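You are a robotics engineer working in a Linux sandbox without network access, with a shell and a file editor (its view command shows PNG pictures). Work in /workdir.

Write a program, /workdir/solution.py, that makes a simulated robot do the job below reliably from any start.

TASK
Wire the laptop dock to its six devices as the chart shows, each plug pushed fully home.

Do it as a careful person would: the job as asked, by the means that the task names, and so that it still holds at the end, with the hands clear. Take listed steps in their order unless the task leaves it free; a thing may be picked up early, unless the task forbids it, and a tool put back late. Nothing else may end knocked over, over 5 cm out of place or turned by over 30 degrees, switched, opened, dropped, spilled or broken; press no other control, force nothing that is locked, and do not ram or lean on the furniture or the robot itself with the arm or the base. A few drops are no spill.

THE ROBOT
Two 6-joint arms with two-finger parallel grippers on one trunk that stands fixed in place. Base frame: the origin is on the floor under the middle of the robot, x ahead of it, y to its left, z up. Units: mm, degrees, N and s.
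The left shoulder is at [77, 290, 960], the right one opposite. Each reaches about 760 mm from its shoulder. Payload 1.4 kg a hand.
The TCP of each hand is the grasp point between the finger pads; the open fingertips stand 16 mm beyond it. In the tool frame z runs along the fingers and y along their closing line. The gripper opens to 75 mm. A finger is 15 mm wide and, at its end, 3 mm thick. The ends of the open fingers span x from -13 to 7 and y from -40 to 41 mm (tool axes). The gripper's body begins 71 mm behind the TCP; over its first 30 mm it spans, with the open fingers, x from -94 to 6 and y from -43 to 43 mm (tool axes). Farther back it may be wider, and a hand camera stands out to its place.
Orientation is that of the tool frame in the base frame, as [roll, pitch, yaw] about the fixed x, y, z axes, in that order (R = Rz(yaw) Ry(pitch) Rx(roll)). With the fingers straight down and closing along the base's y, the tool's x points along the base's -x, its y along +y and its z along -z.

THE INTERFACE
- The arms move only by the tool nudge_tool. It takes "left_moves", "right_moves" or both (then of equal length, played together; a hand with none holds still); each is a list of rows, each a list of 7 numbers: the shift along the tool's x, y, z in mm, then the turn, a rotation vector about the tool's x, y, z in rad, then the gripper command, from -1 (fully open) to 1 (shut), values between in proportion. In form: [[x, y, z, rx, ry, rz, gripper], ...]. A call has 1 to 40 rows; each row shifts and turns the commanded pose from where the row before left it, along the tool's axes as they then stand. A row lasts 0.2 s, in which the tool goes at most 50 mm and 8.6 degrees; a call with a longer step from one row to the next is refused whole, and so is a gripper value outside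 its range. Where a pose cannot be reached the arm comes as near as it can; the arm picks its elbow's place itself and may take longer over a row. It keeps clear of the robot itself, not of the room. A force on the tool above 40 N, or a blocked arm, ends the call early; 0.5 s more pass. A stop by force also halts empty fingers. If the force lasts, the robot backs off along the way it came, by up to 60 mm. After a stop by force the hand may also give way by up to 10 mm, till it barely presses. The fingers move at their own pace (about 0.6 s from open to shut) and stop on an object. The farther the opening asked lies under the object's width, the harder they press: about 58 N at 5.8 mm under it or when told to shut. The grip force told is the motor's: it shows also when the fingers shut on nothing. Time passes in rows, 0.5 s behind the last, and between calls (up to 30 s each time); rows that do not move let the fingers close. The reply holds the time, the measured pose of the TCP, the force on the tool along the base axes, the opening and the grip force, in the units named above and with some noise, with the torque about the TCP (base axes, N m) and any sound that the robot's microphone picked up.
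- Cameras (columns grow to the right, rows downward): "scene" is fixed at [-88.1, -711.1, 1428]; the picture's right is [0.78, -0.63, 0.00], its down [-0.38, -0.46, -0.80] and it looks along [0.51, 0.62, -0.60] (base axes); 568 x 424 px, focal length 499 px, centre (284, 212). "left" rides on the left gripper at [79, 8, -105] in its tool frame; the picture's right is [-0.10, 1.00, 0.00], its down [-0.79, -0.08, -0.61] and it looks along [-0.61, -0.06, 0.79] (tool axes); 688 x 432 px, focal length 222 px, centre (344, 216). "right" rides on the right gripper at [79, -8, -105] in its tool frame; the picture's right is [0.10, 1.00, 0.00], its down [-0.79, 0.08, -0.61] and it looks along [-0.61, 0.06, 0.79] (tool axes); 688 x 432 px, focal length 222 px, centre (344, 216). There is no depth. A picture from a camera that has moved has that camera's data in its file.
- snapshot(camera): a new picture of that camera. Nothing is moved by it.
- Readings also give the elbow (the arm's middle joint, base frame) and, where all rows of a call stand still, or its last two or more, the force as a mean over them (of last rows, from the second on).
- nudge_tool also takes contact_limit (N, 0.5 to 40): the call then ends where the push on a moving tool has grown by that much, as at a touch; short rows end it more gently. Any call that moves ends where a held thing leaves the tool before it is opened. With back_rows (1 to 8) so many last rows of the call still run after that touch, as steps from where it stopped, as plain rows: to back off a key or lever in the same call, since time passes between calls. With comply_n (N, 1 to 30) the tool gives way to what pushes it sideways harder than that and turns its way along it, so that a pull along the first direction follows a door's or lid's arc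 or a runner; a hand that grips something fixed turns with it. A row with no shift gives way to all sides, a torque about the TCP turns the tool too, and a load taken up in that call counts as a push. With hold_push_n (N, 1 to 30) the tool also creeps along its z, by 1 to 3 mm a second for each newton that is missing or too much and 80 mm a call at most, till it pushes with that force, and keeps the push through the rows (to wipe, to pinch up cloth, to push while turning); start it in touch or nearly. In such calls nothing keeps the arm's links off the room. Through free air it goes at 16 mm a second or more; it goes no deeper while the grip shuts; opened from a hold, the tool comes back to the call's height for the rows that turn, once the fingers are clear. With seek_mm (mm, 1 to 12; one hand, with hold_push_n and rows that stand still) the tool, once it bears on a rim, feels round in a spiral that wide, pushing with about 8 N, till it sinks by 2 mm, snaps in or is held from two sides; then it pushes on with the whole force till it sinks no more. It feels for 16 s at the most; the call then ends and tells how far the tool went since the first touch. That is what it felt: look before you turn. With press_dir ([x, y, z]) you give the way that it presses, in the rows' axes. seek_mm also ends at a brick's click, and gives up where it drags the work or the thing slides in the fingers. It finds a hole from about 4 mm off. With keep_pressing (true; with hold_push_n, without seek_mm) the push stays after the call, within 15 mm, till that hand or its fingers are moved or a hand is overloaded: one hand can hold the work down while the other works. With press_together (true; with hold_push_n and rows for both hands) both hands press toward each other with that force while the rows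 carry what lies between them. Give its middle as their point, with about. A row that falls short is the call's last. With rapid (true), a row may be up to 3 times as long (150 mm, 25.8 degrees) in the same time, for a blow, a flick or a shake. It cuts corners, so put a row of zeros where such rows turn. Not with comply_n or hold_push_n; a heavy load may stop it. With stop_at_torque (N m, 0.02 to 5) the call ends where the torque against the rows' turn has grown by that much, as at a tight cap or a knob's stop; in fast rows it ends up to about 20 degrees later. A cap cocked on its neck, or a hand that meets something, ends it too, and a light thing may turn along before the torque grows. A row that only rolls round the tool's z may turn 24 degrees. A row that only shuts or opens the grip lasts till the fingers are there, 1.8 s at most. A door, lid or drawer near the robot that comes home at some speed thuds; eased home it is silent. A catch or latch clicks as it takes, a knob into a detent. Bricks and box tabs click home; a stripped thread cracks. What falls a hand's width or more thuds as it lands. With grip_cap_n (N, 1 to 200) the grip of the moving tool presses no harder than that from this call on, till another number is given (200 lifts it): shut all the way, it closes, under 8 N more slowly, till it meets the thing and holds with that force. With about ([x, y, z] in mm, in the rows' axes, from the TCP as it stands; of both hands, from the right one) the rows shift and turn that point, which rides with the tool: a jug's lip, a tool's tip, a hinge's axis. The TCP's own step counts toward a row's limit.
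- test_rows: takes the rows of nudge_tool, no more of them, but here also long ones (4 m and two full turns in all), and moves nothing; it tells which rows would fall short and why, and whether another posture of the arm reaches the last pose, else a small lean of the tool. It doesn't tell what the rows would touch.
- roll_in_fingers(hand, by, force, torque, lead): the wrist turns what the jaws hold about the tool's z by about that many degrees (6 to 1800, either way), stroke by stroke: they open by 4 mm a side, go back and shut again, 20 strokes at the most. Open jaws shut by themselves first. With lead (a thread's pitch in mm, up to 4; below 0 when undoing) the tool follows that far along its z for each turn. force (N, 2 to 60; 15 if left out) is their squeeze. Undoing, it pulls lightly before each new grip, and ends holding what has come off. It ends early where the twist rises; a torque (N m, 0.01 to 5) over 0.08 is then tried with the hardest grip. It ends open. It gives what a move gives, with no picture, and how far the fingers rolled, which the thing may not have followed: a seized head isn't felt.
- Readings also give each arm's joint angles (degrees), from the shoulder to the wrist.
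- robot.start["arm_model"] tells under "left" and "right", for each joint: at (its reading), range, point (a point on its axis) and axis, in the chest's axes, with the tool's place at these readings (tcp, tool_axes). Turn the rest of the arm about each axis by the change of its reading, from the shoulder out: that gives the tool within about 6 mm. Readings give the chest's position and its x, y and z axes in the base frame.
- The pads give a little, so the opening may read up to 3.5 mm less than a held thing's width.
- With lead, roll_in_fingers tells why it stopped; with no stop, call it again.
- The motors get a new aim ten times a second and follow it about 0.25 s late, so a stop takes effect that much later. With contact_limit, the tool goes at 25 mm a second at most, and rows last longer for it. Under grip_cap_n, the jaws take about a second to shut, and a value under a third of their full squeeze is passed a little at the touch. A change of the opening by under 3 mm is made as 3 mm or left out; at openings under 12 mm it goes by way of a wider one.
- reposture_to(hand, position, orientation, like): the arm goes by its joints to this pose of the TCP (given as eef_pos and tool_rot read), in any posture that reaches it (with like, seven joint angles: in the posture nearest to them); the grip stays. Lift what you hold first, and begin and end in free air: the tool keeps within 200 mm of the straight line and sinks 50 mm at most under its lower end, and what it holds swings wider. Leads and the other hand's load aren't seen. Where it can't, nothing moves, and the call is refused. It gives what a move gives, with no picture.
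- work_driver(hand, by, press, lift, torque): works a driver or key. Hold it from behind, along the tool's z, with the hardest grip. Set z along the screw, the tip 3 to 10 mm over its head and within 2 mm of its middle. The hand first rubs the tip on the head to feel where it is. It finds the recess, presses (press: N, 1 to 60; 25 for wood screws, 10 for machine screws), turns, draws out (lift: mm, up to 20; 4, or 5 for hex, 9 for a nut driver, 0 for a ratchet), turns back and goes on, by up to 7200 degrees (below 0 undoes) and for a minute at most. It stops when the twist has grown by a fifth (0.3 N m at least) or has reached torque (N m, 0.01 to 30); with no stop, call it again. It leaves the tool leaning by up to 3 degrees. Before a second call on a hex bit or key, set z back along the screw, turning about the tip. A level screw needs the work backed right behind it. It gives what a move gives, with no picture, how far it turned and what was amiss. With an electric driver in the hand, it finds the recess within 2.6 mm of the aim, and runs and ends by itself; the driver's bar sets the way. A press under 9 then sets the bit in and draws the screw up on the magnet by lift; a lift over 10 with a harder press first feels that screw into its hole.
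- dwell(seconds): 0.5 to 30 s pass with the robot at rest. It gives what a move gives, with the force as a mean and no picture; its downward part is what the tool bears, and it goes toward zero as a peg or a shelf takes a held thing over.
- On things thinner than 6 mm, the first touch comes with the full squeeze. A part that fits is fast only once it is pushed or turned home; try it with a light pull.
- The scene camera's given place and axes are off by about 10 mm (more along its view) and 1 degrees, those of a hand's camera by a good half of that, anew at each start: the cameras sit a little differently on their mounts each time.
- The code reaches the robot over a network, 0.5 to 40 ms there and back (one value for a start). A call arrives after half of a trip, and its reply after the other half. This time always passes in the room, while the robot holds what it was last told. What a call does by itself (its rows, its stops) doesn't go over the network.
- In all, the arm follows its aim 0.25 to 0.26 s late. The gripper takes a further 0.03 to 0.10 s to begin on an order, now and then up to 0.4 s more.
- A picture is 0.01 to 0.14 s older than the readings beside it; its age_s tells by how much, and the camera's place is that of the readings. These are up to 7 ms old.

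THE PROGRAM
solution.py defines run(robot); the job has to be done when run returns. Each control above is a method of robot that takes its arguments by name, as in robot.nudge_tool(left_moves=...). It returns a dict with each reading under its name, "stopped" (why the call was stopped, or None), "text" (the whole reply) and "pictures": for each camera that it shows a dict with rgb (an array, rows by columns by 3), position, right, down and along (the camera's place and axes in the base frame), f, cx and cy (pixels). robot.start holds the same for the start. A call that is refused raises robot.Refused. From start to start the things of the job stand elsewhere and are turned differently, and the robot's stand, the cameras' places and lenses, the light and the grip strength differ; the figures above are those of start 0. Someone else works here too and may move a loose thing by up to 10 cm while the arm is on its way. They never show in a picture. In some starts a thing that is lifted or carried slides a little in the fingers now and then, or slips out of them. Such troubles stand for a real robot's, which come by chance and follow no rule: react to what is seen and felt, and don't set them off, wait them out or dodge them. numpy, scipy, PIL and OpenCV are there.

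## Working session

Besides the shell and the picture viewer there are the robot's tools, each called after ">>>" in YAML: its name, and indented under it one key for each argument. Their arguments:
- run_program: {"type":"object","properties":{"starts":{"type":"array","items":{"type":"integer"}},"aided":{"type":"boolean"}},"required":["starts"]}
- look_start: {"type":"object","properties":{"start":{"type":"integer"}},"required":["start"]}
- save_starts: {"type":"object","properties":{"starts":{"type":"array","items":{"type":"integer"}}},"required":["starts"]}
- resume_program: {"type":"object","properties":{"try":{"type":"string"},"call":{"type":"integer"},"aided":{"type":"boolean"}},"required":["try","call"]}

Start 0 reads:
time: 0.0
left_eef_pos: [301.1, 140.3, 1018.4]
left_tool_rot: [-179.4, -0.1, 179.7]
left_ft_force: [1.3, 0.6, 0.1]
left_wrist_torque: [-0.01, -0.02, -0.05]
left_gripper_width: 75.1
left_grip_force: 0.1
left_joint angles: [29.0, 12.4, 0.0, 82.0, 85.3, 89.4, 28.7]
left_elbow: [126.9, 262.9, 1218.0]
right_eef_pos: [296.9, -145.1, 991.4]
right_tool_rot: [-179.9, -1.0, -179.7]
right_ft_force: [0.5, 0.3, 0.4]
right_wrist_torque: [0.01, 0.0, 0.0]
right_gripper_width: 75.1
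right_grip_force: 0.0
right_joint angles: [28.7, 11.5, 0.0, 89.4, 79.9, 89.6, 28.4]
right_elbow: [123.8, -264.9, 1219.0]
chest position: [-0.0, -0.1, 959.9]
chest axes: [[1.0, -0.0004, 0.0], [0.0004, 1.0, 0.0], [0.0, 0.0, 1.0]]
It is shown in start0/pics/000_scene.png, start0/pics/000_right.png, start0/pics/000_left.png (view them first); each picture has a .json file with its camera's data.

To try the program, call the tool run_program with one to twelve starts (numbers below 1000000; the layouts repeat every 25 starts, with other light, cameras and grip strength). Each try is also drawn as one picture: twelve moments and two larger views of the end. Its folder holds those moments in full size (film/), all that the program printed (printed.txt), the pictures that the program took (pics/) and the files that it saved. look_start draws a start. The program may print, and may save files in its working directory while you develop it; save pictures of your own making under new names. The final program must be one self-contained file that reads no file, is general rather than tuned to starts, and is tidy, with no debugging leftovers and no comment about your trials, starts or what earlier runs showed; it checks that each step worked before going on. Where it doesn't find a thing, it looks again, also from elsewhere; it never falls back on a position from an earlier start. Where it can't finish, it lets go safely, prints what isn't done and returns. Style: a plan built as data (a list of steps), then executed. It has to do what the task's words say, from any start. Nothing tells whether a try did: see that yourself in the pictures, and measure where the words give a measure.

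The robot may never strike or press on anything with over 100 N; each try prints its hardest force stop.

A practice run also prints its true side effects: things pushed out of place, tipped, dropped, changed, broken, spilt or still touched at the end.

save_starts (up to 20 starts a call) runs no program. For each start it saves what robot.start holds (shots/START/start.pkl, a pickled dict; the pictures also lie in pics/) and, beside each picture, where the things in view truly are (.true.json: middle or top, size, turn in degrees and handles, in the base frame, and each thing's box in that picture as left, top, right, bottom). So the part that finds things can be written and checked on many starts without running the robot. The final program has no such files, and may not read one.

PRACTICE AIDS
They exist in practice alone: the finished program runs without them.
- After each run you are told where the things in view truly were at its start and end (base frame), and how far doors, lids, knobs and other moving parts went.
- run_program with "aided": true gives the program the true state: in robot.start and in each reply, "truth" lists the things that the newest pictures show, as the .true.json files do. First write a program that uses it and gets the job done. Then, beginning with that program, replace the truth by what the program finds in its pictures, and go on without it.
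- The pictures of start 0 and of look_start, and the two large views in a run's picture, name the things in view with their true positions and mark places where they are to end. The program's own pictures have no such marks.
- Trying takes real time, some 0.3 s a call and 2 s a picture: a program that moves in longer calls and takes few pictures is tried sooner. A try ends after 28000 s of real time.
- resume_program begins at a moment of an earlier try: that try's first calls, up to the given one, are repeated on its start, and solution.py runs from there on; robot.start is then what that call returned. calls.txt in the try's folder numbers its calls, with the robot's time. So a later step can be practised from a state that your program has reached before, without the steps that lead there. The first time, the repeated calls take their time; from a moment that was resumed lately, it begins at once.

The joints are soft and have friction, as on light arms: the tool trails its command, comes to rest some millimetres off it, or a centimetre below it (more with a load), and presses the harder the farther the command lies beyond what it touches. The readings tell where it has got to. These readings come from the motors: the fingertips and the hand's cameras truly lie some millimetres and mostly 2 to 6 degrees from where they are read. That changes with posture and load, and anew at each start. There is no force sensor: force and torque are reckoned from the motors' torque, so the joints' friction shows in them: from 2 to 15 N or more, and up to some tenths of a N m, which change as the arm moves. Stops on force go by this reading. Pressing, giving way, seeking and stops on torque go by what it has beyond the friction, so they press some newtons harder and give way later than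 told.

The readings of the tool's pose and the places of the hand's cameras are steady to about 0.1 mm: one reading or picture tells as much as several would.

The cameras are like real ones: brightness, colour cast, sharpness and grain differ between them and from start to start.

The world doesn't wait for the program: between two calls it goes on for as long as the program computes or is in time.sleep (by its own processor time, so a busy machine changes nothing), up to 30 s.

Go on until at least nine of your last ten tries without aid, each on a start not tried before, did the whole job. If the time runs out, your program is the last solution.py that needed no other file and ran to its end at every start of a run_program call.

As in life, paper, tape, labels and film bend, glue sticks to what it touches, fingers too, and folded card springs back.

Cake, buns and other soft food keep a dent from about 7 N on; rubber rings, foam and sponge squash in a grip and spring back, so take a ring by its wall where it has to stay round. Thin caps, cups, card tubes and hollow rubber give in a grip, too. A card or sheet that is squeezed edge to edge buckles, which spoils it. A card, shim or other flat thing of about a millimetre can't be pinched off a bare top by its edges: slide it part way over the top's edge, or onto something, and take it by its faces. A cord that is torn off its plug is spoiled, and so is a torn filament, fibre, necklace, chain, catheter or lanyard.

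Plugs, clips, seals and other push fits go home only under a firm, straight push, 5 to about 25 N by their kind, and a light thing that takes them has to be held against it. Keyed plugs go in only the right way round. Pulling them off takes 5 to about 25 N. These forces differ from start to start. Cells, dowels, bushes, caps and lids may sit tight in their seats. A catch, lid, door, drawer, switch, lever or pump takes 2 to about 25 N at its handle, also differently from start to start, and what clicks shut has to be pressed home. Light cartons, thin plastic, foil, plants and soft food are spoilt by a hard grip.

```bash
cd /workdir; ls -laR . | head -50; cat start0/pics/*.json; nproc; free -g; python3 -V
```

```text
.:
total 16
drwxr-xr-x  4 agent agent 4096 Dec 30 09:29 .
drwxr-xr-x 22 root  root  4096 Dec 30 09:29 ..
drwxr-xr-x  2 agent agent 4096 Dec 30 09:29 pics
drwxr-xr-x  3 agent agent 4096 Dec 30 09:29 start0

./pics:
total 8
drwxr-xr-x 2 agent agent 4096 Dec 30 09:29 .
drwxr-xr-x 4 agent agent 4096 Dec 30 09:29 ..

./start0:
total 12
drwxr-xr-x 3 agent agent 4096 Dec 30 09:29 .
drwxr-xr-x 4 agent agent 4096 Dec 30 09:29 ..
drwxr-xr-x 2 agent agent 4096 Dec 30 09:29 pics

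./start0/pics:
total 1208
drwxr-xr-x 2 agent agent   4096 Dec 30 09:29 .
drwxr-xr-x 3 agent agent   4096 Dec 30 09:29 ..
-rw-r--r-- 1 agent agent    197 Jan  1  1970 000_left.json
-rw-r--r-- 1 agent agent 438738 Jan  1  1970 000_left.png
-rw-r--r-- 1 agent agent    195 Jan  1  1970 000_right.json
-rw-r--r-- 1 agent agent 374451 Jan  1  1970 000_right.png
-rw-r--r-- 1 agent agent    197 Jan  1  1970 000_scene.json
-rw-r--r-- 1 agent agent 394370 Jan  1  1970 000_scene.png
{"position": [221.9, 149.0, 1123.2], "right": [0.1042, 0.9945, -0.0112], "down": [0.7871, -0.0757, 0.6122], "along": [0.608, -0.0725, -0.7906], "f": 221.5, "cx": 344.0, "cy": 216.0, "age_s": 0.022}{"position": [219.9, -154.0, 1098.1], "right": [-0.1004, 0.995, -0.0012], "down": [0.7969, 0.081, 0.5987], "along": [0.5957, 0.0592, -0.801], "f": 221.5, "cx": 344.0, "cy": 216.0, "age_s": 0.029}{"position": [-88.1, -711.1, 1428.0], "right": [0.7752, -0.6317, 0.0], "down": [-0.3777, -0.4635, -0.8016], "along": [0.5063, 0.6214, -0.5979], "f": 499.3, "cx": 284.0, "cy": 212.0, "age_s": 0.044}2
               total        used        free      shared  buff/cache   available
Mem:               3           0           3           0           0           3
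Swap:              0           0           0
Python 3.13.15
```

View /workdir/start0/pics/000_scene.png

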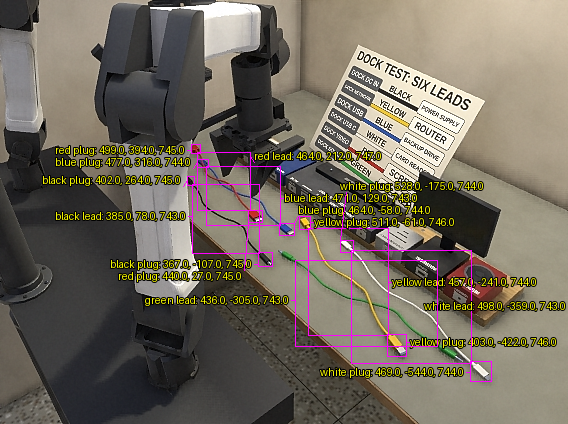

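View /workdir/start0/pics/000_right.png

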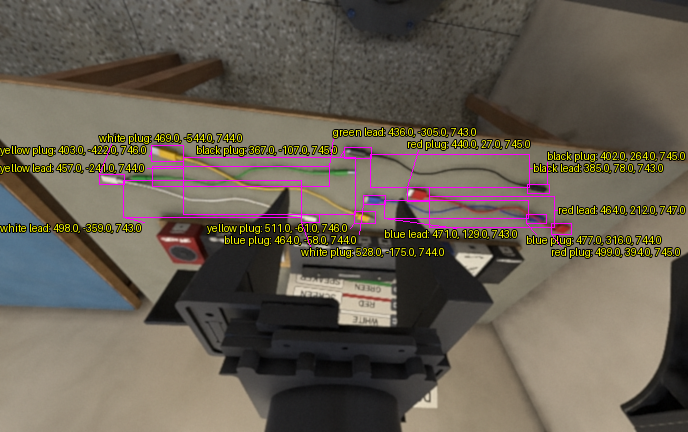

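View /workdir/start0/pics/000_left.png

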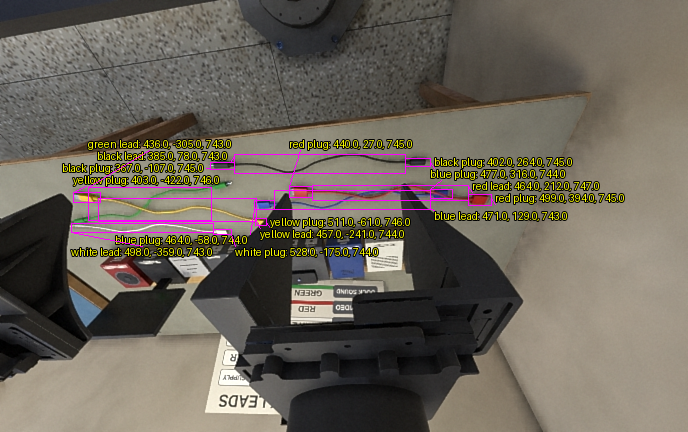

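>>> save_starts:
  starts: [0,1,2,3,4,5,6,7,8,9,10,11]

```text
shots/0: start.pkl, pics/000_scene.true.json, pics/000_right.true.json, pics/000_left.true.json
shots/1: start.pkl, pics/000_scene.true.json, pics/000_right.true.json, pics/000_left.true.json
shots/2: start.pkl, pics/000_scene.true.json, pics/000_right.true.json, pics/000_left.true.json
shots/3: start.pkl, pics/000_scene.true.json, pics/000_right.true.json, pics/000_left.true.json
shots/4: start.pkl, pics/000_scene.true.json, pics/000_right.true.json, pics/000_left.true.json
shots/5: start.pkl, pics/000_scene.true.json, pics/000_right.true.json, pics/000_left.true.json
shots/6: start.pkl, pics/000_scene.true.json, pics/000_right.true.json, pics/000_left.true.json
shots/7: start.pkl, pics/000_scene.true.json, pics/000_right.true.json, pics/000_left.true.json
shots/8: start.pkl, pics/000_scene.true.json, pics/000_right.true.json, pics/000_left.true.json
shots/9: start.pkl, pics/000_scene.true.json, pics/000_right.true.json, pics/000_left.true.json
shots/10: start.pkl, pics/000_scene.true.json, pics/000_right.true.json, pics/000_left.true.json
shots/11: start.pkl, pics/000_scene.true.json, pics/000_right.true.json, pics/000_left.true.json
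```

```bash
cd /workdir; ls shots/0/pics; cat shots/0/pics/000_scene.true.json; echo; python3 -c "
import pickle
d=pickle.load(open('shots/0/start.pkl','rb'))
for k,v in d.items():
    if k=='pictures':
        for c,p in v.items(): print(c,{a:(b if a!='rgb' else b.shape) for a,b in p.items()})
    else: print(k,':',v)
"; pip list 2>/dev/null; fc-list | head -30; which gcc g++ tesseract
```

```text
000_left.json
000_left.png
000_left.true.json
000_right.json
000_right.png
000_right.true.json
000_scene.json
000_scene.png
000_scene.true.json
{"time_s": 0.0, "things": [{"name": "black lead", "centre": [385.0, 78.0, 743.0], "corners": [[370.0, -82.0, 745.0], [400.0, 239.0, 745.0], [400.0, 239.0, 745.0], [370.0, -82.0, 745.0]], "top_z": 745.0, "box": [192, 184, 259, 253]}, {"name": "black plug", "centre": [402.0, 264.0, 745.0], "size": [11.0, 11.0, 36.0], "yaw": -5.0, "tilt": 90, "foot_top_z": [740.0, 751.0], "box": [187, 176, 194, 185]}, {"name": "black plug", "centre": [367.0, -107.0, 745.0], "size": [11.0, 11.0, 36.0], "yaw": 175.0, "tilt": 90, "foot_top_z": [740.0, 751.0], "box": [258, 252, 272, 266]}, {"name": "yellow lead", "centre": [457.0, -241.0, 744.0], "corners": [[410.0, -398.0, 746.0], [504.0, -85.0, 746.0], [504.0, -85.0, 746.0], [410.0, -398.0, 746.0]], "top_z": 746.0, "box": [308, 228, 388, 335]}, {"name": "yellow plug", "centre": [511.0, -61.0, 746.0], "size": [14.0, 12.0, 37.0], "yaw": -17.0, "tilt": 90, "foot_top_z": [740.0, 752.0], "box": [299, 216, 310, 229]}, {"name": "yellow plug", "centre": [403.0, -422.0, 746.0], "size": [14.0, 12.0, 37.0], "yaw": 164.0, "tilt": 90, "foot_top_z": [740.0, 752.0], "box": [387, 334, 406, 356]}, {"name": "blue lead", "centre": [471.0, 129.0, 743.0], "corners": [[465.0, -34.0, 744.0], [465.0, -34.0, 744.0], [476.0, 292.0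, 744.0], [476.0, 292.0, 744.0]], "top_z": 744.0, "box": [206, 166, 280, 225]}, {"name": "blue plug", "centre": [477.0, 316.0, 744.0], "size": [16.0, 9.0, 34.0], "yaw": -2.0, "tilt": 90, "foot_top_z": [740.0, 749.0], "box": [197, 159, 208, 167]}, {"name": "blue plug", "centre": [464.0, -58.0, 744.0], "size": [16.0, 9.0, 34.0], "yaw": 178.0, "tilt": 90, "foot_top_z": [740.0, 749.0], "box": [279, 223, 294, 235]}, {"name": "white lead", "centre": [498.0, -359.0, 743.0], "corners": [[472.0, -522.0, 744.0], [525.0, -196.0, 744.0], [525.0, -196.0, 744.0], [472.0, -522.0, 744.0]], "top_z": 744.0, "box": [351, 250, 471, 363]}, {"name": "white plug", "centre": [528.0, -175.0, 744.0], "size": [12.0, 8.0, 30.0], "yaw": -9.0, "tilt": 90, "foot_top_z": [740.0, 748.0], "box": [340, 240, 353, 252]}, {"name": "white plug", "centre": [469.0, -544.0, 744.0], "size": [12.0, 8.0, 30.0], "yaw": 171.0, "tilt": 90, "foot_top_z": [740.0, 748.0], "box": [470, 361, 491, 381]}, {"name": "red lead", "centre": [464.0, 212.0, 747.0], "corners": [[444.0, 51.0, 745.0], [495.0, 369.0, 745.0], [495.0, 369.0, 745.0], [444.0, 51.0, 745.0]], "top_z": 752.0, "box": [197, 152, 250, 210]}, {"name": "red plug", "centre": [499.0, 394.0, 745.0], "size": [21.0, 11.0, 36.0], "yaw": -9.0, "tilt": 90, "foot_top_z": [740.0, 751.0], "box": [191, 144, 200, 153]}, {"name": "red plug", "centre": [440.0, 27.0, 745.0], "size": [21.0, 11.0, 36.0], "yaw": 171.0, "tilt": 90, "foot_top_z": [740.0, 751.0], "box": [248, 210, 262, 222]}, {"name": "green lead", "centre": [436.0, -305.0, 743.0], "corners": [[459.0, -466.0, 745.0], [459.0, -466.0, 745.0], [412.0, -144.0, 745.0], [412.0, -144.0, 745.0]], "top_z": 745.0, "box": [295, 260, 437, 346]}]}
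stopped : None
text : time: 0.0
left_eef_pos: [301.1, 140.3, 1018.4]
left_tool_rot: [-179.4, -0.1, 179.7]
left_ft_force: [1.3, 0.6, 0.1]
left_wrist_torque: [-0.01, -0.02, -0.05]
left_gripper_width: 75.1
left_grip_force: 0.1
left_joint angles: [29.0, 12.4, 0.0, 82.0, 85.3, 89.4, 28.7]
left_elbow: [126.9, 262.9, 1218.0]
right_eef_pos: [296.9, -145.1, 991.4]
right_tool_rot: [-179.9, -1.0, -179.7]
right_ft_force: [0.5, 0.3, 0.4]
right_wrist_torque: [0.01, 0.0, 0.0]
right_gripper_width: 75.1
right_grip_force: 0.0
right_joint angles: [28.7, 11.5, 0.0, 89.4, 79.9, 89.6, 28.4]
right_elbow: [123.8, -264.9, 1219.0]
chest position: [-0.0, -0.1, 959.9]
chest axes: [[1.0, -0.0004, 0.0], [0.0004, 1.0, 0.0], [0.0, 0.0, 1.0]]
time : 0.0
left_eef_pos : [301.1, 140.3, 1018.4]
left_tool_rot : [-179.4, -0.1, 179.7]
left_ft_force : [1.3, 0.6, 0.1]
left_wrist_torque : [-0.01, -0.02, -0.05]
left_gripper_width : 75.1
left_grip_force : 0.1
left_joint angles : [29.0, 12.4, 0.0, 82.0, 85.3, 89.4, 28.7]
left_elbow : [126.9, 262.9, 1218.0]
right_eef_pos : [296.9, -145.1, 991.4]
right_tool_rot : [-179.9, -1.0, -179.7]
right_ft_force : [0.5, 0.3, 0.4]
right_wrist_torque : [0.01, 0.0, 0.0]
right_gripper_width : 75.1
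right_grip_force : 0.0
right_joint angles : [28.7, 11.5, 0.0, 89.4, 79.9, 89.6, 28.4]
right_elbow : [123.8, -264.9, 1219.0]
chest position : [-0.0, -0.1, 959.9]
chest axes : [[1.0, -0.0004, 0.0], [0.0004, 1.0, 0.0], [0.0, 0.0, 1.0]]
scene {'position': array([ -88.1, -711.1, 1428. ]), 'right': array([ 0.7752, -0.6317,  0.    ]), 'down': array([-0.3777, -0.4635, -0.8016]), 'along': array([ 0.5063,  0.6214, -0.5979]), 'f': 499.3, 'cx': 284.0, 'cy': 212.0, 'age_s': 0.044, 'rgb': (424, 568, 3)}
right {'position': array([ 219.9, -154. , 1098.1]), 'right': array([-0.1004,  0.995 , -0.0012]), 'down': array([0.7969, 0.081 , 0.5987]), 'along': array([ 0.5957,  0.0592, -0.801 ]), 'f': 221.5, 'cx': 344.0, 'cy': 216.0, 'age_s': 0.029, 'rgb': (432, 688, 3)}
left {'position': array([ 221.9,  149. , 1123.2]), 'right': array([ 0.1042,  0.9945, -0.0112]), 'down': array([ 0.7871, -0.0757,  0.6122]), 'along': array([ 0.608 , -0.0725, -0.7906]), 'f': 221.5, 'cx': 344.0, 'cy': 216.0, 'age_s': 0.022, 'rgb': (432, 688, 3)}
arm_model : {'left': {'at': [28.98, 12.44, 0.0, 82.01, 85.33, 89.44, 28.72], 'range': [[-148.0, 173.0], [-88.0, 118.0], [0.0, 0.0], [2.0, 175.0], [-88.0, 88.0], [2.0, 178.0], [-118.0, 118.0]], 'point': [[60.0, 300.0, -40.9], [77.5, 290.3, 0.0], [77.5, 290.3, 0.0], [127.2, 262.7, 257.8], [345.0, 142.2, 298.6], [379.8, 122.9, 224.8], [345.2, 141.7, 189.3]], 'axis': [[0.0, 0.0, -1.0], [0.4844, 0.8748, 0.0], [0.0, 0.0, 0.0], [0.4844, 0.8748, 0.0], [0.4844, 0.8748, 0.0], [0.8748, -0.4844, 0.0038], [0.0014, 0.0104, 0.9999]], 'slides': [False, False, False, False, False, False, False], 'tcp': [301.0, 140.5, 58.4], 'tool_axes': [[-1.0, 0.0045, 0.0014], [0.0044, 0.9999, -0.0104], [-0.0014, -0.0104, -0.9999]]}, 'right': {'at': [28.7, 11.53, 0.0, 89.45, 79.94, 89.62, 28.4], 'range': [[-148.0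, 173.0], [-88.0, 118.0], [0.0, 0.0], [2.0, 175.0], [-88.0, 88.0], [2.0, 178.0], [-118.0, 118.0]], 'point': [[60.0, -300.0, -40.9], [77.5, -290.4, 0.0], [77.5, -290.4, 0.0], [123.8, -265.0, 258.7], [344.8, -144.0, 270.9], [378.4, -125.7, 196.3], [343.2, -144.7, 161.6]], 'axis': [[0.0, 0.0, 1.0], [-0.4802, 0.8771, 0.0], [0.0, 0.0, 0.0], [-0.4802, 0.8771, 0.0], [-0.4802, 0.8771, 0.0], [-0.877, -0.4802, 0.016], [-0.0172, -0.0019, -0.9999]], 'slides': [False, False, False, False, False, False, False], 'tcp': [296.9, -145.2, 31.4], 'tool_axes': [[-0.9998, -0.0051, 0.0172], [-0.0051, 1.0, -0.0018], [-0.0172, -0.0019, -0.9999]]}}bash: fc-list: command not found
which: no gcc in (/usr/local/sbin:/usr/local/bin:/usr/sbin:/usr/bin:/sbin:/bin)
which: no g++ in (/usr/local/sbin:/usr/local/bin:/usr/sbin:/usr/bin:/sbin:/bin)
which: no tesseract in (/usr/local/sbin:/usr/local/bin:/usr/sbin:/usr/bin:/sbin:/bin)
```

>>> save_starts:
  starts: [12,13,14,15,16,17,18,19,20,21,22,23,24]

```text
shots/12: start.pkl, pics/000_scene.true.json, pics/000_right.true.json, pics/000_left.true.json
shots/13: start.pkl, pics/000_scene.true.json, pics/000_right.true.json, pics/000_left.true.json
shots/14: start.pkl, pics/000_scene.true.json, pics/000_right.true.json, pics/000_left.true.json
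shots/15: start.pkl, pics/000_scene.true.json, pics/000_right.true.json, pics/000_left.true.json
shots/16: start.pkl, pics/000_scene.true.json, pics/000_right.true.json, pics/000_left.true.json
shots/17: start.pkl, pics/000_scene.true.json, pics/000_right.true.json, pics/000_left.true.json
shots/18: start.pkl, pics/000_scene.true.json, pics/000_right.true.json, pics/000_left.true.json
shots/19: start.pkl, pics/000_scene.true.json, pics/000_right.true.json, pics/000_left.true.json
shots/20: start.pkl, pics/000_scene.true.json, pics/000_right.true.json, pics/000_left.true.json
shots/21: start.pkl, pics/000_scene.true.json, pics/000_right.true.json, pics/000_left.true.json
shots/22: start.pkl, pics/000_scene.true.json, pics/000_right.true.json, pics/000_left.true.json
shots/23: start.pkl, pics/000_scene.true.json, pics/000_right.true.json, pics/000_left.true.json
shots/24: start.pkl, pics/000_scene.true.json, pics/000_right.true.json, pics/000_left.true.json
```

```bash
cd /workdir; python3 -c "
import numpy,scipy,cv2,PIL;print(numpy.__version__,scipy.__version__,cv2.__version__,PIL.__version__)
import pkgutil;print([m.name for m in pkgutil.iter_modules() if 'site-packages' in str(m.module_finder)])
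"
mkdir -p v; cat > mont.py <<'E'
import sys,cv2,numpy as np
def mont(ims,cols,out):
    h=max(i.shape[0] for i in ims);w=max(i.shape[1] for i in ims)
    rows=(len(ims)+cols-1)//cols
    M=np.zeros((rows*h,cols*w,3),np.uint8)
    for k,i in enumerate(ims):
        if i.ndim==2:i=np.dstack([i]*3)
        M[k//cols*h:k//cols*h+i.shape[0],k%cols*w:k%cols*w+i.shape[1]]=i
    cv2.imwrite(out,M)
E
python3 -c "
from mont import *
mont([cv2.imread(f'shots/{i}/pics/000_scene.png') for i in range(9)],3,'v/a.png')
mont([cv2.imread(f'shots/{i}/pics/000_scene.png') for i in range(9,18)],3,'v/b.png')
i=cv2.imread('shots/0/pics/000_scene.png')[30:400,170:530]
cv2.imwrite('v/c.png',cv2.resize(i,None,fx=3.5,fy=3.5,interpolation=cv2.INTER_CUBIC))
"
```

```text
2.3.5 1.16.1 4.12.0 12.3.0
['OpenGL', 'PIL', 'absl', 'etils', 'fsspec', 'glfw', 'importlib_resources', 'mujoco', 'numpy', 'scipy', 'typing_extensions', 'zipp']
```

View /workdir/v/a.png

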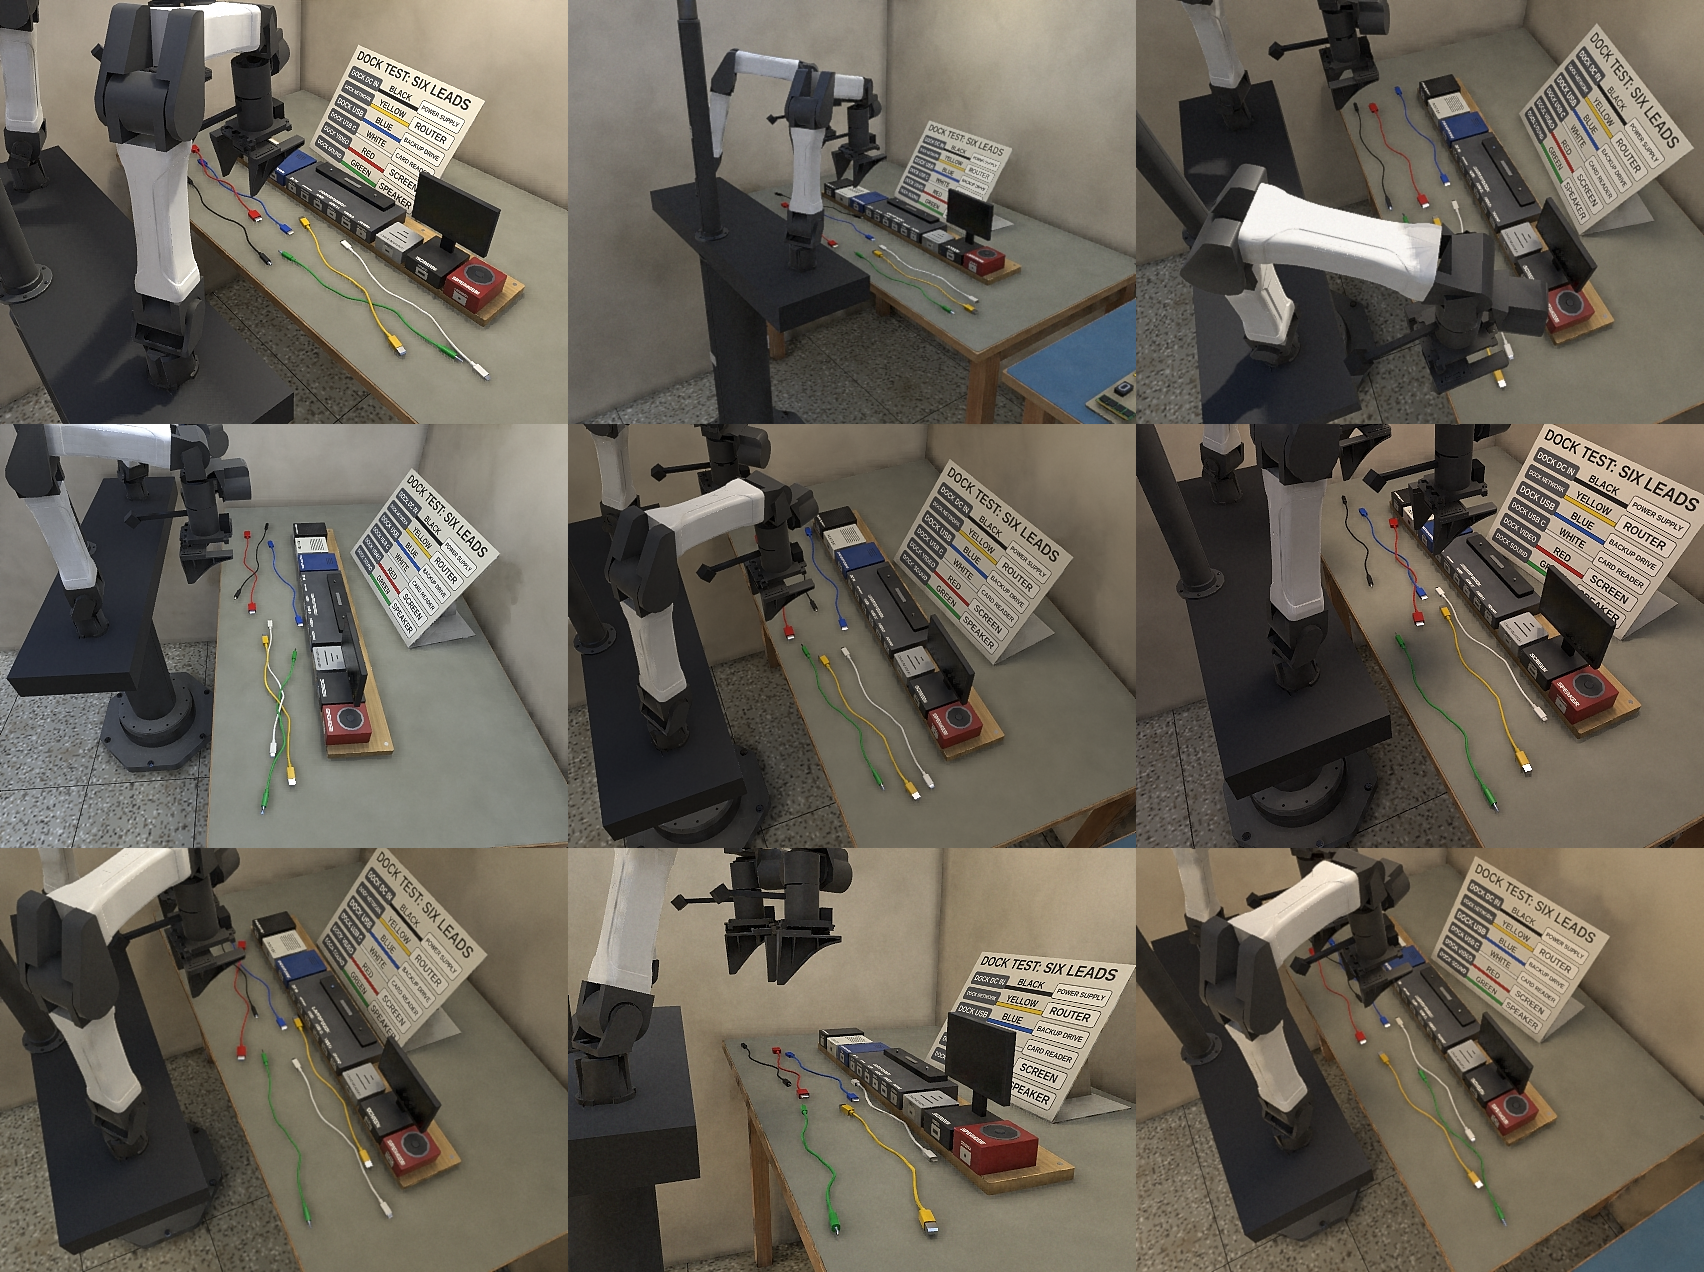

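View /workdir/v/c.png

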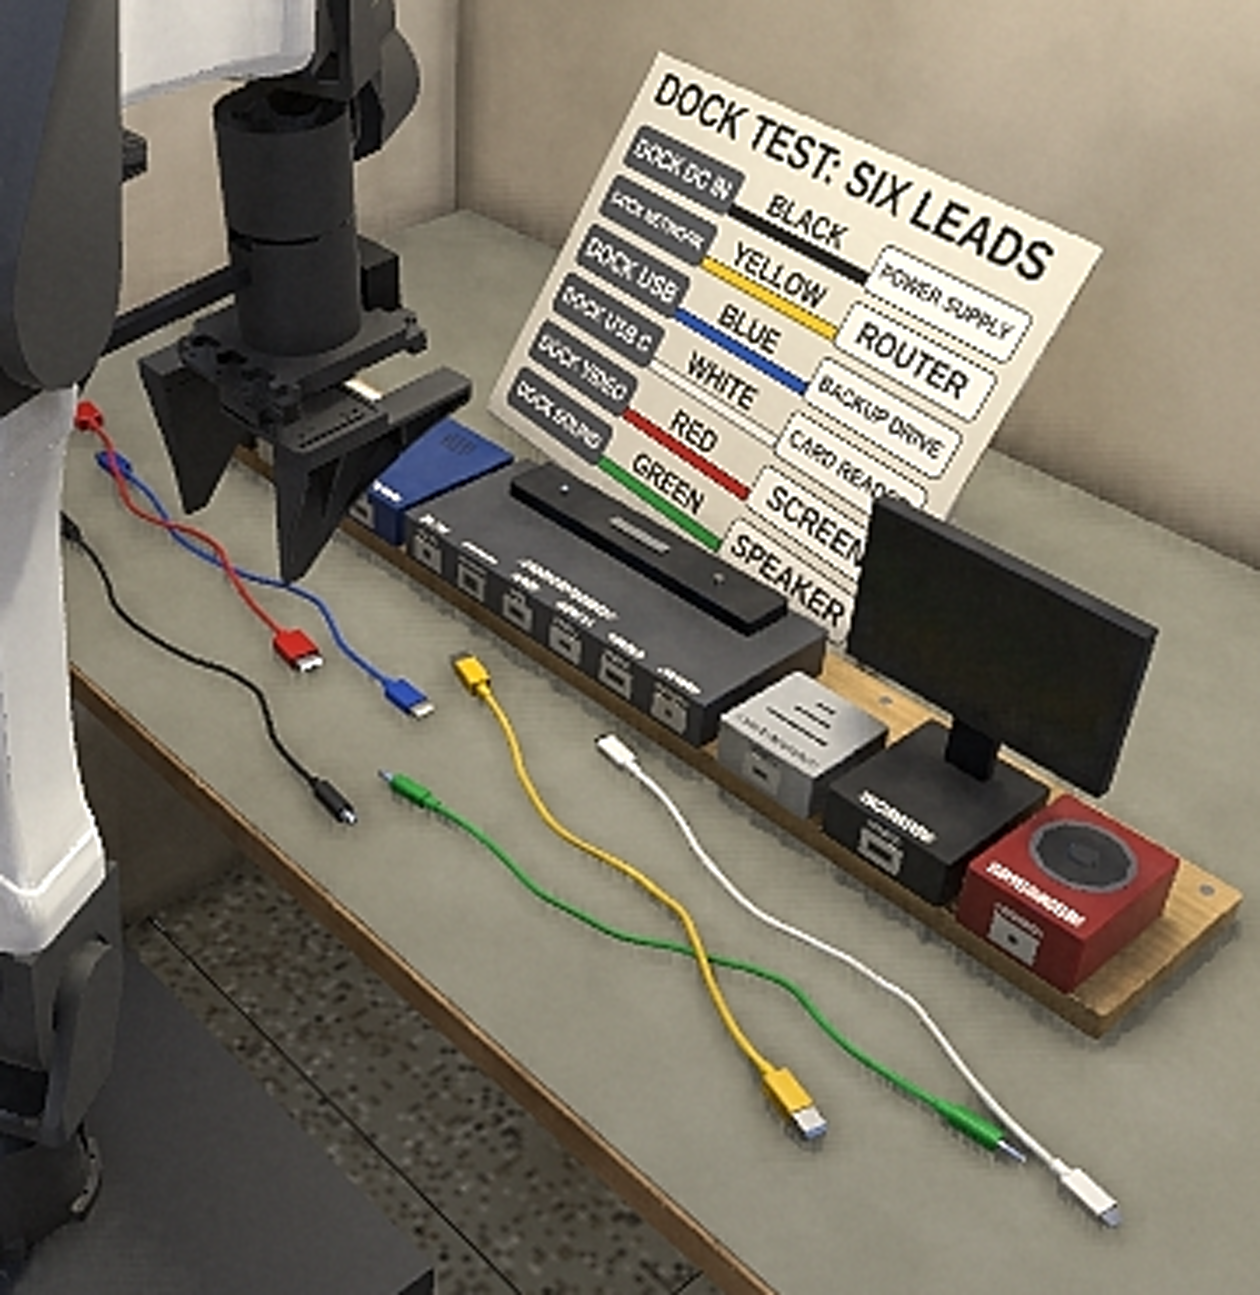

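```bash
cd /workdir; python3 -c "
import json,pickle
from mont import *
mont([cv2.imread(f'shots/{i}/pics/000_scene.png') for i in range(9,25)],4,'v/b.png')
names=set()
for i in range(25):
    d={}
    for c in ['scene','left','right']:
        for t in json.load(open(f'shots/{i}/pics/000_{c}.true.json'))['things']:
            names.add(t['name'])
            if 'lead' not in t['name']: d[(t['name'],tuple(t['centre']))]=t
    s=pickle.load(open(f'shots/{i}/start.pkl','rb'))
    print(i,s['left_eef_pos'],s['right_eef_pos'],s['chest position'],[round(p['f']) for p in s['pictures'].values()])
    print('   ',' '.join(f'{k[0][:3]}({k[1][0]:.0f},{k[1][1]:.0f},{k[1][2]:.0f},{t.get(\"yaw\"):.0f})' for k,t in sorted(d.items())))
print(names)
"
```

```text
0 [301.1, 140.3, 1018.4] [296.9, -145.1, 991.4] [-0.0, -0.1, 959.9] [499, 222, 222]
    bla(367,-107,745,175) bla(402,264,745,-5) blu(464,-58,744,178) blu(477,316,744,-2) red(440,27,745,171) red(499,394,745,-9) whi(469,-544,744,171) whi(528,-175,744,-9) yel(403,-422,746,164) yel(511,-61,746,-17)
1 [311.3, 124.4, 991.2] [294.3, -154.8, 990.0] [-0.1, 0.0, 959.9] [582, 222, 222]
    bla(380,431,745,18) bla(497,78,745,-162) blu(430,-77,744,180) blu(431,297,745,0) red(310,-49,745,174) red(348,321,745,-6) whi(419,-151,744,0) whi(421,-525,744,-180) yel(379,-556,746,-180) yel(379,-177,746,0)
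2 [291.7, 164.3, 990.9] [276.0, -443.0, 986.8] [-0.1, 0.1, 960.2] [440, 222, 222]
    bla(350,9,745,177) bla(366,381,745,-3) blu(504,405,744,1) blu(509,31,744,-179) red(413,358,745,3) red(433,-13,745,-177) whi(465,-419,744,174) whi(502,-47,744,-6) yel(424,-459,746,177) yel(442,-81,746,-3)
3 [272.4, 6.9, 993.3] [293.9, -262.6, 990.6] [0.1, 0.1, 960.0] [416, 222, 222]
    bla(372,-78,745,159) bla(473,281,745,-11) blu(480,174,744,9) blu(538,-196,744,-171) red(405,233,745,1) red(413,-138,745,-179) whi(447,-565,744,174) whi(460,-197,744,0) yel(444,-255,746,5) yel(480,-627,746,-177)
4 [256.0, 96.8, 1022.0] [294.0, -155.9, 990.9] [-0.0, -0.0, 960.0] [582, 222, 222]
    bla(440,390,745,2) bla(452,17,745,-178) blu(497,-66,744,174) blu(535,306,744,-6) red(366,-44,745,175) red(396,327,745,-5) whi(470,-146,744,5) whi(503,-518,744,-175) yel(415,-150,746,7) yel(463,-526,746,-173)
5 [267.4, 52.8, 1013.0] [330.6, -213.6, 991.2] [0.0, 0.0, 960.0] [495, 222, 222]
    bla(290,-4,745,170) bla(355,363,745,-10) blu(378,-92,745,179) blu(380,281,744,0) red(337,-163,745,165) red(433,196,745,-14) whi(418,-100,744,2) whi(428,-473,744,-178) yel(347,-541,746,172) yel(397,-165,746,-8)
6 [263.4, 77.7, 991.3] [245.8, -122.4, 1033.0] [0.0, -0.2, 960.1] [466, 222, 222]
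    bla(406,-15,745,176) bla(438,356,746,-5) blu(439,302,744,3) blu(454,-72,744,-178) red(333,-117,745,160) red(462,230,746,-22) whi(439,-190,744,3) whi(459,-563,744,-176) yel(472,-460,746,177) yel(490,-81,746,-3)
7 [262.2, 82.7, 991.3] [309.4, -126.2, 991.2] [-0.0, 0.1, 960.0] [514, 222, 222]
    bla(318,403,745,7) bla(361,33,745,-173) blu(417,271,744,9) blu(462,-98,744,-179) red(375,-49,745,177) red(393,323,745,-3) whi(486,-375,744,179) whi(500,-1,744,1) yel(403,-529,746,168) yel(429,-153,746,10)
8 [265.0, 71.1, 991.6] [287.5, -167.7, 1026.8] [0.3, 0.1, 960.0] [441, 222, 222]
    bla(318,434,745,6) bla(358,64,745,-174) blu(380,-42,744,180) blu(380,332,744,0) red(302,-60,745,178) red(315,312,745,-2) whi(398,-428,744,177) whi(414,-56,744,-3) yel(324,-142,746,4) yel(351,-520,746,-176)
9 [260.6, 84.0, 991.2] [295.2, -150.8, 990.0] [-0.0, 0.2, 960.0] [582, 222, 222]
    bla(255,257,745,2) bla(268,-115,745,-178) blu(356,20,744,161) blu(475,374,744,-19) red(261,-38,745,171) red(320,330,745,-9) whi(288,-384,744,118) whi(416,-72,744,-20) yel(345,-115,746,1) yel(353,-494,746,-179)
10 [289.9, 167.0, 991.3] [284.9, -424.4, 987.6] [0.0, 0.1, 959.9] [505, 222, 222]
    bla(359,450,745,6) bla(395,79,745,-174) blu(486,87,744,172) blu(536,458,744,-8) red(436,415,745,2) red(447,43,745,-178) whi(477,-20,744,4) whi(526,-390,749,-170) yel(505,-95,746,-19) yel(532,-453,746,-175)
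11 [311.2, 237.2, 991.3] [292.1, -409.3, 986.2] [0.2, 0.0, 960.0] [464, 222, 222]
    bla(250,44,745,173) bla(295,414,745,-7) blu(395,104,744,173) blu(442,475,744,-7) red(317,484,745,6) red(356,114,745,-174) whi(376,-337,744,-178) whi(426,34,744,-10) yel(334,-391,746,167) yel(393,-22,746,-7)
12 [315.8, 235.3, 990.8] [264.2, -65.1, 991.3] [-0.1, -0.0, 960.0] [493, 222, 222]
    bla(314,87,745,174) bla(353,457,745,-6) blu(417,55,744,179) blu(421,429,744,-1) red(382,-12,745,174) red(421,358,745,-6) whi(382,-81,744,-11) whi(392,-449,744,-179) yel(354,-369,746,157) yel(431,-8,746,-12)
13 [300.7, 143.7, 991.7] [281.4, -436.6, 988.8] [-0.1, 0.1, 960.0] [582, 222, 222]
    bla(316,0,745,175) bla(351,370,745,-5) blu(420,392,744,7) blu(467,21,744,-173) red(471,499,745,1) red(477,127,745,-179) whi(432,-19,744,1) whi(453,-360,744,154) yel(457,-464,746,173) yel(474,-86,746,-2)
14 [325.1, 221.5, 990.1] [286.6, -421.7, 1011.5] [-0.1, -0.0, 960.1] [474, 222, 222]
    bla(441,522,745,12) bla(520,158,745,-168) blu(484,34,744,177) blu(506,407,744,-3) red(385,52,745,169) red(455,418,745,-11) whi(477,-33,744,3) whi(499,-406,744,-177) yel(426,-60,746,5) yel(456,-438,746,-175)
15 [290.6, 266.4, 990.9] [295.4, -406.7, 989.4] [0.1, -0.1, 960.0] [439, 222, 222]
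    bla(257,19,745,175) bla(290,390,745,-5) blu(423,123,744,177) blu(443,496,744,-3) red(307,53,745,177) red(327,424,745,-3) whi(355,-438,744,161) whi(449,-77,744,-3) yel(412,-388,746,178) yel(425,-11,746,-3)
16 [286.4, 171.0, 991.3] [269.0, -453.9, 988.1] [0.2, -0.1, 959.9] [582, 222, 222]
    bla(281,443,745,3) bla(300,71,745,-177) blu(391,-43,744,175) blu(425,329,744,-5) red(395,418,745,4) red(421,47,745,-176) whi(243,11,744,2) whi(258,-362,744,-178) yel(425,-145,746,2) yel(437,-523,746,-178)
17 [304.0, 138.8, 991.4] [297.3, -158.9, 1027.4] [0.1, 0.1, 959.9] [467, 222, 222]
    bla(395,298,745,15) bla(494,-60,745,-164) blu(518,-119,744,180) blu(519,255,744,0) red(442,44,746,176) red(455,416,745,-2) whi(511,24,744,2) whi(515,-349,744,-179) yel(414,-132,746,10) yel(494,-494,746,-178)
18 [266.2, 65.7, 1012.8] [320.2, -229.6, 990.6] [-0.1, -0.1, 959.9] [582, 222, 222]
    bla(335,373,745,16) bla(438,16,745,-164) blu(244,201,744,1) blu(248,-173,744,-179) red(307,260,745,0) red(309,-112,745,-180) whi(303,-430,744,146) whi(448,-89,744,-14) yel(334,-537,746,167) yel(432,-173,746,-22)
19 [264.1, 77.5, 991.7] [327.7, -217.2, 990.4] [0.1, 0.0, 959.8] [436, 222, 222]
    bla(251,209,745,10) bla(325,-155,745,-169) blu(380,-92,744,180) blu(380,282,744,0) red(252,-82,746,165) red(302,284,745,-2) whi(359,-526,744,172) whi(382,-155,744,-4) yel(367,-582,746,175) yel(399,-203,746,-5)
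20 [271.4, 40.3, 992.0] [312.6, -241.0, 990.6] [0.1, 0.1, 960.1] [474, 222, 222]
    bla(315,-175,745,176) bla(342,197,745,-4) blu(455,150,744,2) blu(465,-224,744,-178) red(349,265,745,1) red(353,-107,745,-179) whi(291,-474,744,180) whi(292,-100,744,0) yel(374,-247,746,6) yel(447,-611,746,-173)
21 [306.3, 129.3, 991.5] [263.9, -78.8, 991.7] [0.1, 0.2, 959.9] [459, 222, 222]
    bla(266,82,745,164) bla(368,440,745,-16) blu(398,267,744,3) blu(420,-106,744,-177) red(355,2,745,168) red(431,367,745,-12) whi(321,-130,744,30) whi(432,-483,744,-171) yel(333,-362,746,173) yel(398,10,746,-10)
22 [260.7, 88.6, 990.3] [289.8, -165.4, 990.5] [-0.0, 0.2, 960.2] [412, 222, 222]
    bla(279,-17,745,166) bla(369,344,745,-14) blu(369,-29,744,173) blu(404,340,744,-7) red(303,-111,745,162) red(420,242,745,-14) whi(382,-546,744,173) whi(433,-180,744,-11) yel(420,-102,746,-4) yel(422,-479,746,-179)
23 [271.5, 46.0, 993.0] [335.4, -339.0, 990.7] [-0.0, 0.1, 960.0] [526, 222, 222]
    bla(486,339,745,4) bla(511,-33,745,-176) blu(509,115,744,2) blu(523,-259,744,-178) red(358,-168,745,172) red(411,201,745,-8) whi(512,-132,744,3) whi(531,-506,744,-177) yel(430,-230,746,12) yel(506,-601,746,-168)
24 [271.4, 42.9, 992.3] [332.6, -210.5, 990.6] [-0.0, 0.0, 959.9] [582, 222, 222]
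    bla(304,278,745,5) bla(339,-93,745,-175) blu(416,235,744,8) blu(465,-136,744,-172) red(391,335,745,10) red(457,-31,745,-170) whi(443,-554,744,172) whi(495,-185,744,-8) yel(404,-172,746,1) yel(410,-551,746,-179)
{'white lead', 'black plug', 'yellow lead', 'red plug', 'yellow plug', 'green lead', 'black lead', 'blue lead', 'white plug', 'red lead', 'blue plug'}
```

View /workdir/v/b.png

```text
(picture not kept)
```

```bash
cd /workdir; cat > base.py <<'E'
import os, sys, pickle, time
import numpy as np, cv2
from scipy.spatial.transform import Rotation as Rot
np.set_printoptions(precision=2, suppress=True, linewidth=200)

def rpy(a): return Rot.from_euler('xyz', a, degrees=True).as_matrix()
def rz(a): return Rot.from_euler('z', a, degrees=True).as_matrix()
def ry(a): return Rot.from_euler('y', a, degrees=True).as_matrix()
def rvec(R): return Rot.from_matrix(R).as_rotvec()
def rmat(v): return Rot.from_rotvec(v).as_matrix()
DOWN = np.diag([-1., 1., -1.])
def toolR(heading, tilt): return rz(heading) @ ry(-tilt) @ DOWN

class Arm:
    def __init__(s, robot, side):
        s.robot, s.side = robot, side
        s.read(robot.start); s.cp, s.cR = s.p.copy(), s.R.copy(); s.grip = -1.
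    def read(s, r):
        s.r = r
        s.p = np.array(r[s.side + '_eef_pos'], float); s.R = rpy(r[s.side + '_tool_rot'])
        s.q = np.array(r[s.side + '_joint angles']); s.f = np.array(r[s.side + '_ft_force']); s.w = r[s.side + '_gripper_width']
    def rows(s, p, R, step=30., turn=7.):
        p = np.array(p, float)
        rv = rvec(s.cR.T @ R)
        n = int(max(1, np.ceil(np.linalg.norm(p - s.cp) / step), np.ceil(np.degrees(np.linalg.norm(rv)) / turn)))
        out = []
        for i in range(n):
            Ri = s.cR @ rmat(rv * i / n)
            out.append([*(Ri.T @ (p - s.cp) / n), *(rv / n), s.grip])
        return [[float(v) for v in r] for r in out]
    def go(s, p, R, step=30., turn=7., hold=0, **kw):
        rows = s.rows(p, R, step, turn) + [[0, 0, 0, 0, 0, 0, s.grip]] * hold
        for i in range(0, len(rows), 40):
            r = s.robot.nudge_tool(**{s.side + '_moves': rows[i:i + 40]}, **kw)
        s.cp, s.cR = np.array(p, float), R.copy()
        s.read(r)
        print(s.side, 't', r['time'], 'cmd', s.cp, 'err', s.p - s.cp, np.degrees(rvec(s.R @ s.cR.T)), 'q', s.q, 'f', s.f, 'w', s.w, r['stopped'])
        return r
LOG = []
def snap(robot, cam, tag=''):
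    r = robot.snapshot(camera=cam)
    LOG.append((tag, cam, r))
    return r
def dump():
    pickle.dump(LOG, open('log.pkl', 'wb'))
E
cat > e1.py <<'E'
def run(robot):
    print(os.getcwd(), os.listdir('.'), os.path.exists('/workdir/base.py'))
    L, R = Arm(robot, 'left'), Arm(robot, 'right')
    r = R.go([330, -330, 950], toolR(0, 0)); print(r['text'], list(r['pictures']), list(r))
    r = L.go([380, 200, 930], toolR(0, 0)); 
    r = snap(robot, 'left'); print(r['text'], list(r))
    snap(robot, 'right')
    for y in (280, 170, 60, -40):
        L.go([500, y, 810], toolR(0, 25), hold=2); snap(robot, 'left')
    for i in range(3): L.go(L.cp, L.cR)
    for i in range(6): L.go(L.cp + [0, 1, 0], L.cR)
    for i in range(6): L.go(L.cp + [0, 0, 1], L.cR)
    for i in range(6): L.go(L.cp + [0, 0, -1], L.cR)
    L.go([380, 250, 930], toolR(0, 0))
    for y in (-360, -260, -150):
        R.go([500, y, 810], toolR(0, 25), hold=2); snap(robot, 'right')
    snap(robot, 'scene')
    dump()
E
cat base.py e1.py > solution.py
```

```text
(no output)
```

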